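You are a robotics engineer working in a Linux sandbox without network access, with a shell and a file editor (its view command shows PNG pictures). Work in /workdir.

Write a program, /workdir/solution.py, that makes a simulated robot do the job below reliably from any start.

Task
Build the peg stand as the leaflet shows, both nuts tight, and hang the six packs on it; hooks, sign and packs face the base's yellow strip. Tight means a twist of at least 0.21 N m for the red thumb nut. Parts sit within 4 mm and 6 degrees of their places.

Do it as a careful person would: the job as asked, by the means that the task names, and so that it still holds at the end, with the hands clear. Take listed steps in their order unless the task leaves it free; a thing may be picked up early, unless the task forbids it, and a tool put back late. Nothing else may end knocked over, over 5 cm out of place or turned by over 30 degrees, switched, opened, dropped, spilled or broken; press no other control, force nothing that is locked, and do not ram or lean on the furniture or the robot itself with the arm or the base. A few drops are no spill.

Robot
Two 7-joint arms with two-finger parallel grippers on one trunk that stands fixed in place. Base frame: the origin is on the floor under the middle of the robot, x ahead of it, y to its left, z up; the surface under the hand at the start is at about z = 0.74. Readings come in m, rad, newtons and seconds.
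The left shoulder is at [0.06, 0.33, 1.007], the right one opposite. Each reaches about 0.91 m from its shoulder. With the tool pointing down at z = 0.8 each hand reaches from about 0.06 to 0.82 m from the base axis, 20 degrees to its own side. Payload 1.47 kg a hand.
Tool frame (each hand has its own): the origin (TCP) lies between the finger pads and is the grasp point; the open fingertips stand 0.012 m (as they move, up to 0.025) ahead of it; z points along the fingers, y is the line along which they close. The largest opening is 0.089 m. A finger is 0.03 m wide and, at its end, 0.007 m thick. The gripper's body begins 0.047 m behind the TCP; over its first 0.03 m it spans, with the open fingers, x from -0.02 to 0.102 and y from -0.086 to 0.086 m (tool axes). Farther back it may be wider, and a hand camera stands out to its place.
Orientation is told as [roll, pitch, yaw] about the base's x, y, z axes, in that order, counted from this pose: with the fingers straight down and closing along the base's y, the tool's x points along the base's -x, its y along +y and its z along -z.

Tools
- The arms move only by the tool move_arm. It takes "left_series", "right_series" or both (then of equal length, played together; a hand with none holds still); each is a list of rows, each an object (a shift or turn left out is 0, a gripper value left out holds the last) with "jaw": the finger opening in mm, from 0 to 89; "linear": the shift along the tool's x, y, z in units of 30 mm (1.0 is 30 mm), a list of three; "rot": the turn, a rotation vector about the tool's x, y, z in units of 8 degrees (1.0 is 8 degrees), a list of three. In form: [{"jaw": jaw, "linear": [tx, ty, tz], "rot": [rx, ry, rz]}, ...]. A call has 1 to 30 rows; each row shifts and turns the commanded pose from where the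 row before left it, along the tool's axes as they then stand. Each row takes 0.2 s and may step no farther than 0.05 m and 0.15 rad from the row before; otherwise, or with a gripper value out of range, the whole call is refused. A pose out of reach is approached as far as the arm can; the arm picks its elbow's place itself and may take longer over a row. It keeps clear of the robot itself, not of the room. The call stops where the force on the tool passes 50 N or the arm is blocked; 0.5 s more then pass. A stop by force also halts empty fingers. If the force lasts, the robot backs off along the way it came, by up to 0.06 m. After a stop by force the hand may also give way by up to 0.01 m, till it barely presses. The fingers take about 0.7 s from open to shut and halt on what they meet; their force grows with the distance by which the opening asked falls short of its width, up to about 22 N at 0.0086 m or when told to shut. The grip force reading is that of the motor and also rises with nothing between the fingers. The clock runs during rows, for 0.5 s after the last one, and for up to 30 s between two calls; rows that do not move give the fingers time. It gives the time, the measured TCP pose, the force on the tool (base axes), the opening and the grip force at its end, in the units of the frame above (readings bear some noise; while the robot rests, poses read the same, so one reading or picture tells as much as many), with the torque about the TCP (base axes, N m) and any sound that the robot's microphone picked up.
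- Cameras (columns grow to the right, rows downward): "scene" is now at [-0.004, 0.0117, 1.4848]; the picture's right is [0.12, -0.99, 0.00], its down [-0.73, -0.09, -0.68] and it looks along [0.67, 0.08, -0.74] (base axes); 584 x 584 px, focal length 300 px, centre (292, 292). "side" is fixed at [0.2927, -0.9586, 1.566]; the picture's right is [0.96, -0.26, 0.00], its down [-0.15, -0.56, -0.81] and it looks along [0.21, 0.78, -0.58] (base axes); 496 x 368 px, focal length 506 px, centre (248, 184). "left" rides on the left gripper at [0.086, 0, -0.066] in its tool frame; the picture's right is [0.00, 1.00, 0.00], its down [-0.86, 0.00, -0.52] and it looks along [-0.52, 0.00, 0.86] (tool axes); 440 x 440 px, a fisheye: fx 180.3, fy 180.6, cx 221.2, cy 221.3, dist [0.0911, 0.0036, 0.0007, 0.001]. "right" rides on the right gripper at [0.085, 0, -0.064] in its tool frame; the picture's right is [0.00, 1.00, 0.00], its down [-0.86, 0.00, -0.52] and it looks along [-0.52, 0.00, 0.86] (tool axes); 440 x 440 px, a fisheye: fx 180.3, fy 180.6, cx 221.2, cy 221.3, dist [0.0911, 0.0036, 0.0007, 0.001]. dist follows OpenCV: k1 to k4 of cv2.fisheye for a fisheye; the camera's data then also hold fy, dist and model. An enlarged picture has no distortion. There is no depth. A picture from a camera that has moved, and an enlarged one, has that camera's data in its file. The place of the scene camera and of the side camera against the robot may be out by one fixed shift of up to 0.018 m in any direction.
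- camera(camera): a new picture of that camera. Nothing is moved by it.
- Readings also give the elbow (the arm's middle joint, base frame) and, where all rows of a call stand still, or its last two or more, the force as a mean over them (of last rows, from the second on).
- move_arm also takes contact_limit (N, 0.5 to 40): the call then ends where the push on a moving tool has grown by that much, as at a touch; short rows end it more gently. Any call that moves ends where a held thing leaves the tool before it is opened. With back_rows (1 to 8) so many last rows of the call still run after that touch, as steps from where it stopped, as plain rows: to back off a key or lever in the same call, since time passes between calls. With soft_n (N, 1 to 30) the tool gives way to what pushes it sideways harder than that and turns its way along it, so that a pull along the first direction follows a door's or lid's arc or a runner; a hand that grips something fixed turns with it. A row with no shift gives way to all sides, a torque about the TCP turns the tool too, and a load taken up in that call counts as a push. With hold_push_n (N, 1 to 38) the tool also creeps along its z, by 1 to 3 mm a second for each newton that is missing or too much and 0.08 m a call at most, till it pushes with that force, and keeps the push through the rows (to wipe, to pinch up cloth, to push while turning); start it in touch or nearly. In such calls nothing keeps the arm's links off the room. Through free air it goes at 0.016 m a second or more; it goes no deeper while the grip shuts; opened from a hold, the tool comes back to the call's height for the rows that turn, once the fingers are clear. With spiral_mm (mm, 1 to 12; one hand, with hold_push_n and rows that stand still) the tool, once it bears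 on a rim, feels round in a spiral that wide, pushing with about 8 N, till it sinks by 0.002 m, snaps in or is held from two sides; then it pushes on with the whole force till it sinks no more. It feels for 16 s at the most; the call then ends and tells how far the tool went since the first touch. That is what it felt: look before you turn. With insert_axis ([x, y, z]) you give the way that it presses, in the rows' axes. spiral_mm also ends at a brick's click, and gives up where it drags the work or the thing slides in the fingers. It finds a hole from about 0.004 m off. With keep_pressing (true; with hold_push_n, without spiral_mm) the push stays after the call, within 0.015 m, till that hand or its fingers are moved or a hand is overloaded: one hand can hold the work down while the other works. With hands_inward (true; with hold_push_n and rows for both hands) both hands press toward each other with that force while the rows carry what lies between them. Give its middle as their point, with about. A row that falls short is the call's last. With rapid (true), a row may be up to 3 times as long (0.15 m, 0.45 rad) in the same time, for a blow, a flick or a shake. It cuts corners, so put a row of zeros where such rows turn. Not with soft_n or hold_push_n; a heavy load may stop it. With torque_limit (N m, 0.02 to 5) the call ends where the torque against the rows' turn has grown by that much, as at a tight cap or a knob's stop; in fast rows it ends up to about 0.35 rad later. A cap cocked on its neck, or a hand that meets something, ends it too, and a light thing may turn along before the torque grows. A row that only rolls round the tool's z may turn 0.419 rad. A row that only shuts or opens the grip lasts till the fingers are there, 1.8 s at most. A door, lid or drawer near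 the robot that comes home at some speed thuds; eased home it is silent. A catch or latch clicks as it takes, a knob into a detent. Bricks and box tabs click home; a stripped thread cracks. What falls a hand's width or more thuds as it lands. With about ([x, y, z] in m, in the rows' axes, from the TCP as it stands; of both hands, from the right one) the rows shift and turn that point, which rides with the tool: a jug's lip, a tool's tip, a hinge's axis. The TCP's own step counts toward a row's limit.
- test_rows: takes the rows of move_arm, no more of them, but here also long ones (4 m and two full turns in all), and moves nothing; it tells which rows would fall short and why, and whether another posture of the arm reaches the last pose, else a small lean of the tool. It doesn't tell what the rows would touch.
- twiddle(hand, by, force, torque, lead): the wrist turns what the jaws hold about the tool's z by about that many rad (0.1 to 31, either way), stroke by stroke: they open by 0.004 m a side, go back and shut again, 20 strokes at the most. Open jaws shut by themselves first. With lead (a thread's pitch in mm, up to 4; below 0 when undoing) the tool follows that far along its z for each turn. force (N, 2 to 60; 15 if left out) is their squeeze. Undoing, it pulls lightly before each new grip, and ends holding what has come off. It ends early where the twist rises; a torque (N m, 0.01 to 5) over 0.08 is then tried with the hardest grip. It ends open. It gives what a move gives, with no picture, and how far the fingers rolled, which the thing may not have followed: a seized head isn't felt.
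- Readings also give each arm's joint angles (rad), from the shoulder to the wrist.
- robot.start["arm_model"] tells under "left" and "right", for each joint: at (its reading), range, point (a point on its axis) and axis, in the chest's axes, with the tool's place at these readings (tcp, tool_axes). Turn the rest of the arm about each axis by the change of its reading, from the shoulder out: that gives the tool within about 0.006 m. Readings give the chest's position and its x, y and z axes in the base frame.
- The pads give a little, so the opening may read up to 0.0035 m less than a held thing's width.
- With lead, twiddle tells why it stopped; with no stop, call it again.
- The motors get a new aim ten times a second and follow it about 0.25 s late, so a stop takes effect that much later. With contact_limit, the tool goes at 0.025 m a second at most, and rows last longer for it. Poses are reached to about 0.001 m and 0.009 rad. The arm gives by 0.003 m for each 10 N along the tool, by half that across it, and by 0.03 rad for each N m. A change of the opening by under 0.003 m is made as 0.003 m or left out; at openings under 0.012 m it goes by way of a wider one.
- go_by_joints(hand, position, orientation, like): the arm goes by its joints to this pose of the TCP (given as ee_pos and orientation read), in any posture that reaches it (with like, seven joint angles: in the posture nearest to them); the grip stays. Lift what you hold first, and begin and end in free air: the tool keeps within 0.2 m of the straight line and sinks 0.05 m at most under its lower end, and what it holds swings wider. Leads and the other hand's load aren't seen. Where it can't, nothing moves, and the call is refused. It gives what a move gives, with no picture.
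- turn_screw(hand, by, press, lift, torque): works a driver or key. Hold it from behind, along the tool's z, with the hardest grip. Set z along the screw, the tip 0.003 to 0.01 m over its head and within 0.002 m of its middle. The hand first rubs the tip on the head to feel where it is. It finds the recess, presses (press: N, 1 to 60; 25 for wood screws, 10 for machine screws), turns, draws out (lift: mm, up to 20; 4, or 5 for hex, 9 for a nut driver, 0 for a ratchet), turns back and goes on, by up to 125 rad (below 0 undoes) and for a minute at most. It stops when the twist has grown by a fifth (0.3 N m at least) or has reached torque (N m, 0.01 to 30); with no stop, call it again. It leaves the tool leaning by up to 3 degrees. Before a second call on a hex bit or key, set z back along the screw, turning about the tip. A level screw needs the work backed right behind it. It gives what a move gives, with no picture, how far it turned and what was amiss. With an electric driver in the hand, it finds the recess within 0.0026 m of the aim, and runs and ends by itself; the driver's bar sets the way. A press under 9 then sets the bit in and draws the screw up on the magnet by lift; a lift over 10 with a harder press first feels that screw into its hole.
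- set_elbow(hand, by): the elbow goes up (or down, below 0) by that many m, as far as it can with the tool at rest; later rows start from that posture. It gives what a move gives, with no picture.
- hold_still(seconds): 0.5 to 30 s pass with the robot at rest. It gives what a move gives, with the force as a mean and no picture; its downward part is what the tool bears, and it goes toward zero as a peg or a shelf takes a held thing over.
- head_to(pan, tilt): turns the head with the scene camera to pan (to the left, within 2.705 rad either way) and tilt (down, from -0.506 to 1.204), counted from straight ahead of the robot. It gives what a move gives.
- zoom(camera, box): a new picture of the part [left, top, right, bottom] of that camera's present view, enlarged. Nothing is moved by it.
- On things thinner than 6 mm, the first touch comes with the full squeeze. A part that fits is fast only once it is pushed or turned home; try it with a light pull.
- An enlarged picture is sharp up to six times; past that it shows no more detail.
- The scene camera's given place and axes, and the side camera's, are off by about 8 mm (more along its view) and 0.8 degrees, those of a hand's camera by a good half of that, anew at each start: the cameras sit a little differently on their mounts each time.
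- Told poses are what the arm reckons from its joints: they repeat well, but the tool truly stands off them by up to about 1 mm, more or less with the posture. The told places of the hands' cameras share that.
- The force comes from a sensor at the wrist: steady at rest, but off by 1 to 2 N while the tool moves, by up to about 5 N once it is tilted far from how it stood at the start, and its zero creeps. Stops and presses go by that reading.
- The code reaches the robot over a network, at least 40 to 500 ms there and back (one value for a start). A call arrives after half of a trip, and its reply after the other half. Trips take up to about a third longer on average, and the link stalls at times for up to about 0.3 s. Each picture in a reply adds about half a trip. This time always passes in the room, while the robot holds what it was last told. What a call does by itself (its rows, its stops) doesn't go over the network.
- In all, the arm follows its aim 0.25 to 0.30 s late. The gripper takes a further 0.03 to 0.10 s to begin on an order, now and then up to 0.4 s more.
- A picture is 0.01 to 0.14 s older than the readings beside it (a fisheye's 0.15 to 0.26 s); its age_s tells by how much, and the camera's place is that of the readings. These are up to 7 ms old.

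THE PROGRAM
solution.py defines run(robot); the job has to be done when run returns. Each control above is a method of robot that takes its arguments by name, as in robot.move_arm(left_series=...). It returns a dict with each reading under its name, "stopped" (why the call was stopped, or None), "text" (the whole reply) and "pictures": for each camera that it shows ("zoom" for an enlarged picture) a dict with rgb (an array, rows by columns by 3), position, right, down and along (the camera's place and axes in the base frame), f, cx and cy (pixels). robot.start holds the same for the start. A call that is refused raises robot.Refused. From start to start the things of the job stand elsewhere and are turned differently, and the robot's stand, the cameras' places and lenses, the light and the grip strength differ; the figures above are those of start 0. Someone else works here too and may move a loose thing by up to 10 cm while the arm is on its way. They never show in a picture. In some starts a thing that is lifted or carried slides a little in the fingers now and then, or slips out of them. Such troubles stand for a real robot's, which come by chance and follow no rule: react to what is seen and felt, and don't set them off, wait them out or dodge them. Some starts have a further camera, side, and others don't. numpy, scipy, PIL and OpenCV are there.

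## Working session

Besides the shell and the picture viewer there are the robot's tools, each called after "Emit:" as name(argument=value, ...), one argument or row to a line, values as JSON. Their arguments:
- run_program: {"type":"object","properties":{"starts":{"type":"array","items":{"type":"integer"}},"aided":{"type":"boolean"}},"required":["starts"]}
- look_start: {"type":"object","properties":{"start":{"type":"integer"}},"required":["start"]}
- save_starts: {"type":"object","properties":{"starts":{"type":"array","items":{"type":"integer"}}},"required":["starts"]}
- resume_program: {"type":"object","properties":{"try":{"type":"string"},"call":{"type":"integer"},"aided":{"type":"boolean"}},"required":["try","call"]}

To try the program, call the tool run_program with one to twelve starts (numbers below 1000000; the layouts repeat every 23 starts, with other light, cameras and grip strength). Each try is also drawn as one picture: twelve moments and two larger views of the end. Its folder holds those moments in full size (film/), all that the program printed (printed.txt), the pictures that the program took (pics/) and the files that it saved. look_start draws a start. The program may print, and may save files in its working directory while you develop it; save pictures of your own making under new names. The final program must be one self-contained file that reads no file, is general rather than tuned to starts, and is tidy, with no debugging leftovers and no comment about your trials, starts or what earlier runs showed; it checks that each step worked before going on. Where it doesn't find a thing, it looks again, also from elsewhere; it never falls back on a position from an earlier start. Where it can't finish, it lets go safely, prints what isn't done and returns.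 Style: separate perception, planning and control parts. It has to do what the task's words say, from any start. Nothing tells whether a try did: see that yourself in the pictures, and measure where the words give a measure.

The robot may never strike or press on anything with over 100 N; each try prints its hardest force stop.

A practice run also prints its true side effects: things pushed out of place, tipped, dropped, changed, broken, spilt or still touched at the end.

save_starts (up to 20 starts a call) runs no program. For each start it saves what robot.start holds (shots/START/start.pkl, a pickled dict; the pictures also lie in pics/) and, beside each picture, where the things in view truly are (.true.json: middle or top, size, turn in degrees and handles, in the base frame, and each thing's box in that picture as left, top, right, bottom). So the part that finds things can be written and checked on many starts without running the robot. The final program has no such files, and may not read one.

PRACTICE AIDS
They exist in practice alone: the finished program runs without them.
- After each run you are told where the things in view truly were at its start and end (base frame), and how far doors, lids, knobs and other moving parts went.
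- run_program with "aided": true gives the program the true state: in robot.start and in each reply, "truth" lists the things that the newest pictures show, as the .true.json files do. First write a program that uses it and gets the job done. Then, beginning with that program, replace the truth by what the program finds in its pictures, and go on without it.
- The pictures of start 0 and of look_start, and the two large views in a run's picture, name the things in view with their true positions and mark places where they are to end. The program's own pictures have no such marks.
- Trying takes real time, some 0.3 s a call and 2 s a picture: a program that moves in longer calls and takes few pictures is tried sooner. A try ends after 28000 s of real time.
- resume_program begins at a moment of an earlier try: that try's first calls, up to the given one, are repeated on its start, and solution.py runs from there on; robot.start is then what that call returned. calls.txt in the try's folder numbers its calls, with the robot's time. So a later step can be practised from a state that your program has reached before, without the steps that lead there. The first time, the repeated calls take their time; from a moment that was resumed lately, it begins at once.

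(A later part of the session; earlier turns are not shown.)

```bash
cd /workdir; ls runs/031_start507/film runs/031_start519/film; ls runs/031_start507/pics | wc -l; ls runs/031_start507/pics | tail -12; ls runs/031_start519/pics | tail -40 | tr '\n' ' '; tail -75 runs/031_start519/calls.txt | awk '{printf "%s:%s:%s ", $1,$2,$4}'
```

```text
runs/031_start507/film:
00_0s.png
01_38s.png
02_87s.png
03_140s.png
04_210s.png
05_297s.png
06_453s.png
07_620s.png
08_824s.png
09_970s.png
10_1140s.png
11_1292s.png

runs/031_start519/film:
00_0s.png
01_18s.png
02_67s.png
03_93s.png
04_127s.png
05_189s.png
06_240s.png
07_336s.png
08_418s.png
09_516s.png
10_712s.png
11_784s.png
342
629_zoom.json
629_zoom.png
634_zoom.json
634_zoom.png
641_zoom.json
641_zoom.png
642_zoom.json
642_zoom.png
650_zoom.json
650_zoom.png
651_zoom.json
651_zoom.png
439_zoom.json 439_zoom.png 440_zoom.json 440_zoom.png 444_zoom.json 444_zoom.png 462_zoom.json 462_zoom.png 463_zoom.json 463_zoom.png 467_zoom.json 467_zoom.png 481_zoom.json 481_zoom.png 482_zoom.json 482_zoom.png 483_zoom.json 483_zoom.png 487_zoom.json 487_zoom.png 490_zoom.json 490_zoom.png 495_zoom.json 495_zoom.png 510_zoom.json 510_zoom.png 511_zoom.json 511_zoom.png 512_zoom.json 512_zoom.png 515_zoom.json 515_zoom.png 518_zoom.json 518_zoom.png 523_zoom.json 523_zoom.png 537_zoom.json 537_zoom.png 538_zoom.json 538_zoom.png 416:640.7:move_arm 417:640.8:zoom 418:640.9:zoom 419:643.7:move_arm 420:643.8:test_rows 421:649.2:move_arm 422:649.4:zoom 423:649.6:test_rows 424:650.4:move_arm 425:652.4:move_arm 426:653.2:move_arm 427:654.0:move_arm 428:654.8:move_arm 429:655.8:move_arm 430:657.3:move_arm 431:657.4:test_rows 432:660.2:move_arm 433:661.2:move_arm 434:661.3:test_rows 435:665.3:move_arm 436:665.3:zoom 437:665.4:zoom 438:666.5:zoom 439:666.6:test_rows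 440:671.6:move_arm 441:671.7:zoom 442:671.8:test_rows 443:674.6:move_arm 444:674.7:zoom 445:674.8:test_rows 446:681.4:move_arm 447:688.0:move_arm 448:689.4:move_arm 449:689.5:zoom 450:695.9:test_rows 451:699.5:move_arm 452:700.9:go_by_joints 453:705.6:move_arm 454:705.7:test_rows 455:712.4:move_arm 456:715.2:move_arm 457:717.4:move_arm 458:719.0:move_arm 459:720.6:move_arm 460:722.0:move_arm 461:722.1:test_rows 462:726.4:move_arm 463:726.5:zoom 464:726.6:zoom 465:727.7:zoom 466:727.8:test_rows 467:731.8:move_arm 468:731.9:zoom 469:732.0:test_rows 470:734.8:move_arm 471:734.9:zoom 472:735.0:test_rows 473:741.6:move_arm 474:748.2:move_arm 475:749.6:move_arm 476:749.7:zoom 477:756.1:test_rows 478:759.7:move_arm 479:764.4:move_arm 480:764.5:test_rows 481:771.1:move_arm 482:773.1:move_arm 483:775.3:move_arm 484:776.6:move_arm 485:778.2:move_arm 486:779.6:move_arm 487:779.7:test_rows 488:784.0:move_arm 489:784.1:zoom 490:784.2:zoom 
```

```bash
cd /workdir && cat src/f_planning.py | tail -n +300
```

```text
def resting_places(shape, room_map, wishes):
    """Poses in which a part can be set down on the table near the wished points, and the room round each."""
    places, found = grid(*WORK_AREA, 0.005), {}
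    places = places[room_map[cells(places)] > 0.012]
    for r, rest in enumerate(shape.rests):
        repeats = shape.folds if abs(rest[2, 2]) > 0.99 else 1
        for k in range(math.ceil(12 / repeats)):
            turned = spin(EZ, k * 30 * DEG) @ rest
            rim = np.unique(np.round(apply(turned, shape.points)[:, :2] / 0.004), axis=0) * 0.004
            room = np.minimum(room_map[cells(places[:, None, :2] + rim)].min(1), 0.05)
            for wish in wishes:
                best = np.argmax(6 * room - np.linalg.norm(places[:, :2] - wish[:2], axis=1) - (room < 0.006))
                if room[best] >= 0.006:
                    found[r, k, best] = moved(turned, places[best]), room[best]
    return [pose for pose, _ in found.values()], np.array([room for _, room in found.values()])


RELAY_RISK = {'post': 3.0, 'bar': 0.5, 'sign': 0.5, 'hook': 2.0, 'nut': 0.0, 'pack': 0.5}


def hands_clash(shape):
    """For each two grips on a shape, whether two hands in them would come too close."""
    hand, tools = hand_shape(30, 6.0), np.array([grip.pose for grip in shape.grips])
    return np.array([separation(tools, hand.solids, [Body(hand, tool)]) < 0.012 for tool in tools])


class Transfer:
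    """The ways to bring a part to its slot: straight there, or by setting it down or handing it over first.

    `costs` tells for each target, arm and grip what is left to pay once the part is held like that.
    """

    def __init__(self, world, arms, part, slot, goal):
        self.world, self.arms, self.part, self.goal = world, arms, part, goal
        self.obstacles = world.others(part) + [TABLE]
        self.targets = part.shape.twins(goal)
        self.costs = grip_costs(arms, part.shape, self.targets, slot.entry, self.obstacles, slot_bias(slot))
        self.onto = np.array(['slot'] * len(self.targets))

    def add(self, onto, targets, costs):
        self.targets = np.concatenate([self.targets, targets.reshape(-1, 4, 4)])
        self.costs = np.concatenate([self.costs, costs.reshape(-1, *self.costs.shape[1:])])
        self.onto = np.r_[self.onto, [onto] * (len(self.costs) - len(self.onto))]

    def with_relays(self, keep_out=()):
        """Adds places on the table, outside the given bodies, at which the part can be gripped anew."""
        part, shape = self.part, self.part.shape
        room_map = self.world.room_map([*self.world.others(part), *keep_out, *finger_room(self.world, self.arms, part)])
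        wishes = [np.array([0.35, 0.0]), (part.position + self.goal[:3, 3]) / 2, part.position]
        spots, room = resting_places(shape, room_map, wishes[:2 if shape.kind == 'nut' else 3])
        drops = np.array([0, 3, 6] if shape.kind in ('nut', 'hook') else [0]) * MM
        laid = np.array([[shape.twins(raised(spot, drop)) for spot in spots] for drop in drops])
        laid = laid.reshape(len(drops), len(spots), shape.folds, 4, 4)
        costs = grip_costs(self.arms, shape, laid, None, [*self.obstacles, *keep_out[-1:]])
        costs = costs.reshape(*laid.shape[:3], *self.costs.shape[1:])
        risk = np.maximum(1 - room / 0.02, 0) + np.where(laid[0, :, 0, 2, 2] > 0.9, RELAY_RISK[shape.kind], 0.3)
        take_up, set_down = costs[0].min(1), costs + (150 * drops[:, None] + risk)[..., None, None, None]
        onward = np.full(len(spots), HOPELESS)
        for _ in range(4):
            best = np.minimum(self.costs.min(0), (set_down.min((0, 2)) + onward[:, None, None]).min(0, initial=np.inf))
            onward = np.minimum((take_up + best).min((1, 2)) + HOP_COST, HOPELESS)
        self.add('table', laid, set_down + onward[:, None, None, None])
        return self

    def with_hand_overs(self):
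        """Adds poses in the air in which the other hand can take a long part over."""
        shape = self.part.shape
        if shape.kind in ('bar', 'sign'):
            poses = np.array([twin for x, yaw, roll in itertools.product((0.38, 0.46), range(0, 360, 30), (-45, 45))
                              for twin in shape.twins(flat(x, 0, 0.99, yaw * DEG) @ spin(EX, roll * DEG))])
            costs = grip_costs(self.arms, shape, poses, None, self.obstacles)
            lean = (poses[:, None] @ [grip.pose for grip in shape.grips])[..., 1, 2]
            costs += np.stack([np.where(-arm.sign * lean > 0.4, 0, np.inf) for arm in self.arms], 1)
            onward = (costs + self.costs.min(0))[:, ::-1, None] + np.where(hands_clash(shape), np.inf, HOP_COST)
            self.add('air', poses, costs + onward.min(-1))
        return self

    def first_hop(self, sources, take, onto):
        """The whole cost and the first hop, given the costs of taking the part as (source, arm, grip)."""
        give = np.where(np.isin(self.onto, onto)[:, None, None], self.costs, np.inf)
        total = take.min(0) + give.min(0)
        a, g = np.unravel_index(total.argmin(), total.shape)
        source = sources[take[:, a, g].argmin()]
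        turning = np.arccos(np.clip((np.einsum('nij,ij->n', self.targets[:, :3, :3], source[:3, :3]) - 1) / 2, -1, 1))
        k = (give[:, a, g] + 0.1 * turning).argmin()
        hop = Hop(self.arms[a], self.part.shape.grips[g], self.part, source, self.targets[k], self.onto[k])
        return total[a, g], hop

    def from_rest(self, onto=('slot', 'table', 'air')):
        return self.first_hop(*takings(self.arms, self.part, self.obstacles), onto)

    def from_other_hand(self, giver):
        sources, take = takings(self.arms, self.part, [*self.obstacles, Body(hand_shape(30, 6.0), giver.pose)])
        take[:, self.arms.index(giver)] = np.inf
        return self.first_hop(sources, take, ('slot', 'table'))

    def from_own_hand(self, arm):
        take = np.full((1, *self.costs.shape[1:]), np.inf)
        take[0, self.arms.index(arm), [grip is arm.grip for grip in self.part.shape.grips]] = 0
        return self.first_hop([self.part.pose], take, 'table')


def cheapest(plans, limit=HOPELESS):
    cost, plan = min(plans, key=lambda pair: pair[0], default=(np.inf, None))
    return plan if cost < limit else None


def next_transfer(world, arms, part, base_pose=None):
    """The transfer of a part to the next free slot of its kind."""
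    slot = next(slot for slot in STEPS if slot.shape is part.shape and not world.mounted(slot))
    return Transfer(world, arms, part, slot, (world.one('base').pose if base_pose is None else base_pose) @ slot.pose)


def plan_reseating(world, arms, part, slot):
    """A grip on a nut or pack that is on its stud or hook, to bring it home from there; or None."""
    if world.misfit(part, slot)[1] > 40 * DEG:
        return None
    sources, obstacles = part.shape.twins(part.pose), world.others(part)
    costs = grip_costs(arms, part.shape, sources, [UP], obstacles, slot_bias(slot))
    if part.kind == 'pack':
        costs += grip_costs(arms, part.shape, world.goal(slot), [UP], obstacles)
    k, a, g = np.unravel_index(costs.argmin(), costs.shape)
    return cheapest([(costs[k, a, g], Hop(arms[a], part.shape.grips[g], part, sources[k], world.goal(slot), 'seat'))])


def plan_step(world, arms, slot):
    """The next hop toward filling a slot, or None if no loose part can be brought there."""
    transfers = [Transfer(world, arms, part, slot, world.goal(slot)) for part in world.loose(slot.shape)]
    return (cheapest([transfer.from_rest() for transfer in transfers], 2 * HOP_COST)
            or cheapest([transfer.with_relays().with_hand_overs().from_rest() for transfer in transfers]))


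def plan_hand_over(world, arms, giver):
    hop = cheapest([next_transfer(world, arms, giver.held).with_relays().from_other_hand(giver)])
    if hop is None:
        raise Mishap(f'the other hand cannot take the {giver.held.kind}')
    return hop


Nudge = collections.namedtuple('Nudge', 'arm part tool shift')


def touches(part):
    """Poses of the shut hand in which its fingertips rest on top of a part."""
    points = []
    for low, high in part.shape.solids:
        half, longest = (high - low) / 2, np.diag(high - low)[np.argmax(high - low)]
        rise = (half / (np.abs(part.pose[2, :3]) + 1e-9)).min() * EZ
        points += [apply(part.pose, low + half + share * longest) + rise for share in (-0.35, 0, 0.35)]
    swings = [(0, 0)] + [tilt * DEG * turn(k * 45 * DEG * EZ)[:2, 0] for tilt in (22, 44) for k in range(8)]
    tools = tools_of([(0, 0, 0, *swing, yaw * DEG) for swing in swings for yaw in range(0, 360, 45)])
    tip = np.array([(x, y, fingertip(0)) for x in (-15, 15) for y in (-7, 7)]) * MM @ tools[:, :3, :3].swapaxes(1, 2)
    lowest = tip[..., 2:] < tip[..., 2:].min(1, keepdims=True) + MM
    tools = np.concatenate([moved(tools, point - (tip * lowest).sum(1) / lowest.sum(1)) for point in points])
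    return tools[separation(raised(tools, 1.5 * MM), hand_shape(0).solids, [part]) > 0]


def plan_nudge(world, arms, part):
    """How to draw a part that cannot be gripped where it lies into the open, by a fingertip on its top; or None."""
    others, hand = world.others(part) + [TABLE], hand_shape(0, HAND_PAD).solids
    if takings(arms, part, others)[1].min() < 2:
        return None
    shifts = np.array([length * turn(k * 30 * DEG * EZ)[:, 0] for length in (0.025, 0.05, 0.08) for k in range(12)])
    poses = np.array([[moved(part.pose, share * shift) for share in (0.15, 0.3, 0.5, 0.75, 1)] for shift in shifts])
    room = separation(poses, part.shape.solids, others[:-1], 0.03).reshape(len(shifts), -1)
    take = grip_costs(arms, part.shape, [part.shape.twins(pose) for pose in poses[:, -1]], None, others)
    costs = np.minimum(take.reshape(len(shifts), -1).min(1), 8) - 60 * room[:, -1] + 15 * np.linalg.norm(shifts, axis=1)
    costs += 400 * np.maximum(min(part.clearance(others[:-1]), 0) - room.min(1), 0)
    costs[world.room_map([])[cells(poses[:, -1, :3, 3])] < 0.02] += 3
    tools = touches(part)
    for way in (0.0, -0.02, -0.04):
        tools = tools[separation(tools @ frame(way * EZ), hand, others) > MM]
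    aside = np.linalg.norm((tools[:, :3, 3] + fingertip(0) * MM * tools[:, :3, 2] - part.middle)[:, :2], axis=1)
    plans = []
    for k in np.argsort(costs)[:12] if len(tools) else ():
        ways = np.stack([moved(tools, share * shifts[k]) for share in (0, 0.25, 0.5, 0.75, 1)], 1)
        free = separation(ways, hand, others).reshape(len(tools), -1).min(1) > MM
        for arm in arms:
            cost = np.where(free, reach_cost(arm, ways) + 2 * (1 + tools[:, 2, 2]) + 15 * aside, np.inf)
            plans.append((costs[k] + cost.min(), Nudge(arm, part, tools[cost.argmin()], shifts[k])))
    return cheapest(plans)


def plan_clearing(world, arms, parts, sweep):
    """A hop that takes one of the parts out of the way of the base's sweep, or None."""
    return cheapest([next_transfer(world, arms, part, sweep[-1].pose).with_relays(sweep).from_rest('table')
                     for part in parts])


def build_costs(world, arms, shifts):
    """What it would cost to do all steps with the base moved by each of the shifts."""
    base, total = world.one('base'), np.zeros(len(shifts))
    stand, supply = [base, TABLE], {}
    for slot in STEPS[1:]:
        shape, goal = slot.shape, base.pose @ slot.pose
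        if shape not in supply:
            supply[shape] = [takings(arms, part, world.others(part) + [TABLE])[1].min(0) for part in world.loose(shape)]
        costs, tools = grip_options(shape, shape.twins(goal)[::max(1, shape.folds // 4)], slot.entry, stand,
                                    bias=slot_bias(slot))
        usable = np.nonzero(np.isfinite(costs))
        tools = shifts[:, None, None] @ tools[usable]
        give = np.stack([costs[usable] + reach_cost(arm, tools) for arm in arms], 1)
        cost = give.min((1, 2), initial=np.inf) + HOP_COST + RELAY_RISK[shape.kind]
        for take in sorted(supply[shape], key=lambda costs: -costs.min())[:1]:
            if np.isfinite(take.min()):
                cost = np.minimum(cost, (give + take[:, usable[1]] - take.min()).min((1, 2), initial=np.inf))
        total += np.minimum(cost, 100)
        stand.append(Body(shape, goal))
    return total


Drag = collections.namedtuple('Drag', 'target grips clearing')


def plan_drag(world, arms):
    """Where to pull the base with both hands so that all steps are in easy reach; None if it may stay."""
    base = world.one('base')
    steps = np.array(list(itertools.product(np.arange(-0.24, 0.001, 0.015), np.arange(-0.09, 0.1, 0.03),
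                                            np.arange(-45, 46, 15) * DEG)))
    targets = np.array([flat(*(base.position + (x, y, 0)), yaw_of(base.pose) + yaw) for x, y, yaw in steps])
    sweeps = np.array([[blend(base.pose, target, share) for share in (0.2, 0.4, 0.6, 0.8, 1)] for target in targets])

    def swept_room(bodies):
        return separation(sweeps, base.shape.solids, bodies, 0.02).reshape(len(targets), -1).min(1)

    fixtures = [body for body in world.bodies if body.kind in FIXTURES]
    movable = world.others(base, *fixtures)
    free = swept_room(fixtures) > min(0.012, base.clearance(fixtures) - MM)
    room_map = world.room_map([])
    free &= np.array([room_map[cells(apply(target, base.shape.points[::4]))].min() > 0.012 for target in targets])
    blocked = np.array([swept_room([body]) < min(0.015, base.clearance([body]) - MM) for body in movable])
    effort = 2.5 + 8 * np.hypot(steps[:, 0], steps[:, 1]) + 1.5 * np.abs(steps[:, 2]) + 3.0 * blocked.sum(0)
    choices = np.flatnonzero(free)
    costs = build_costs(world, arms, np.concatenate([targets[choices] @ inverse(base.pose), [UP]]))
    obstacles = world.others(base) + [TABLE]
    start = grip_costs(arms, base.shape, base.pose, None, obstacles)[0]
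    for k in np.argsort(costs[:-1] + effort[choices])[:40]:
        choice = choices[k]
        if costs[k] + effort[choice] >= costs[-1]:
            break
        blockers = [body for body, row in zip(movable, blocked) if row[choice]]
        sweep = [base.at(pose) for pose in sweeps[choice]]
        holds = start + grip_costs(arms, base.shape, targets[choice], None, world.others(base, *blockers) + [TABLE])[0]
        pairs = [(holds[0, i] + holds[1, j], i, j)
                 for i, j in itertools.product(*map(np.flatnonzero, np.isfinite(holds)))
                 if hands_apart([base.shape.grips[i], base.shape.grips[j]], (base.pose, targets[choice]))]
        clearing = plan_clearing(world, arms, blockers, sweep) if pairs and blockers else None
        if pairs and (clearing or not blockers):
            return Drag(targets[choice], [base.shape.grips[i] for i in min(pairs)[1:]], clearing)
    return None


def hands_apart(grips, poses):
    """Whether two hands on the base keep clear of each other, with the arms uncrossed."""
    shape = hand_shape(grips[0].opening, 8.0)
    for pose in poses:
        left, right = (pose @ grip.pose for grip in grips)
        if left[1, 3] < right[1, 3] - 0.06 or Body(shape, left).clearance([Body(shape, right)]) < 0.02:
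            return False
    return True
```

```bash
cd /workdir && ls runs | tail -30 && wc -l src/*.py && cat runs/031_start519/printed.txt && echo ---- && cat runs/031_start507/printed.txt
```

```text
027_start367
028_start414
028_start416
028_start417
028_start422
028_start424
028_start425
029_start418
029_start419
029_start420
029_start421
029_start423
029_start426
030_start520
030_start522
030_start523
030_start524
030_start526
030_start527
030_start528
031_start507
031_start508
031_start511
031_start512
031_start514
031_start516
031_start517
031_start518
031_start519
031_start521
   298 src/a_geometry.py
   301 src/b_parts.py
   503 src/c_vision.py
   259 src/d_world.py
   199 src/e_observer.py
   559 src/f_planning.py
   159 src/g_control.py
   453 src/h_job.py
  2731 total
left post: the post slipped
right post: the post slipped
Stopped: the right post could not be fitted
Not done: right post, cross bar, hook for the green packs, hook for the pink packs, hook for the blue packs, sign, left nut, right nut, rear green pack, rear pink pack, rear blue pack, front green pack, front pink pack, front blue pack
----
cross bar: the bar is not where it was
cross bar: the right hand was stopped
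cross bar: the right hand was stopped
cross bar: the right hand was stopped
cross bar: the right hand was stopped
cross bar: the right hand was stopped
cross bar: the right hand was stopped
cross bar: the right hand was stopped
cross bar: the right hand was stopped
cross bar: the right hand was stopped
cross bar: the right hand was stopped
cross bar: the right hand was stopped
cross bar: the right hand was stopped
cross bar: the right hand was stopped
Stopped: the cross bar could not be fitted
Not done: cross bar, hook for the green packs, hook for the pink packs, hook for the blue packs, sign, left nut, right nut, rear green pack, rear pink pack, rear blue pack, front green pack, front pink pack, front blue pack
```

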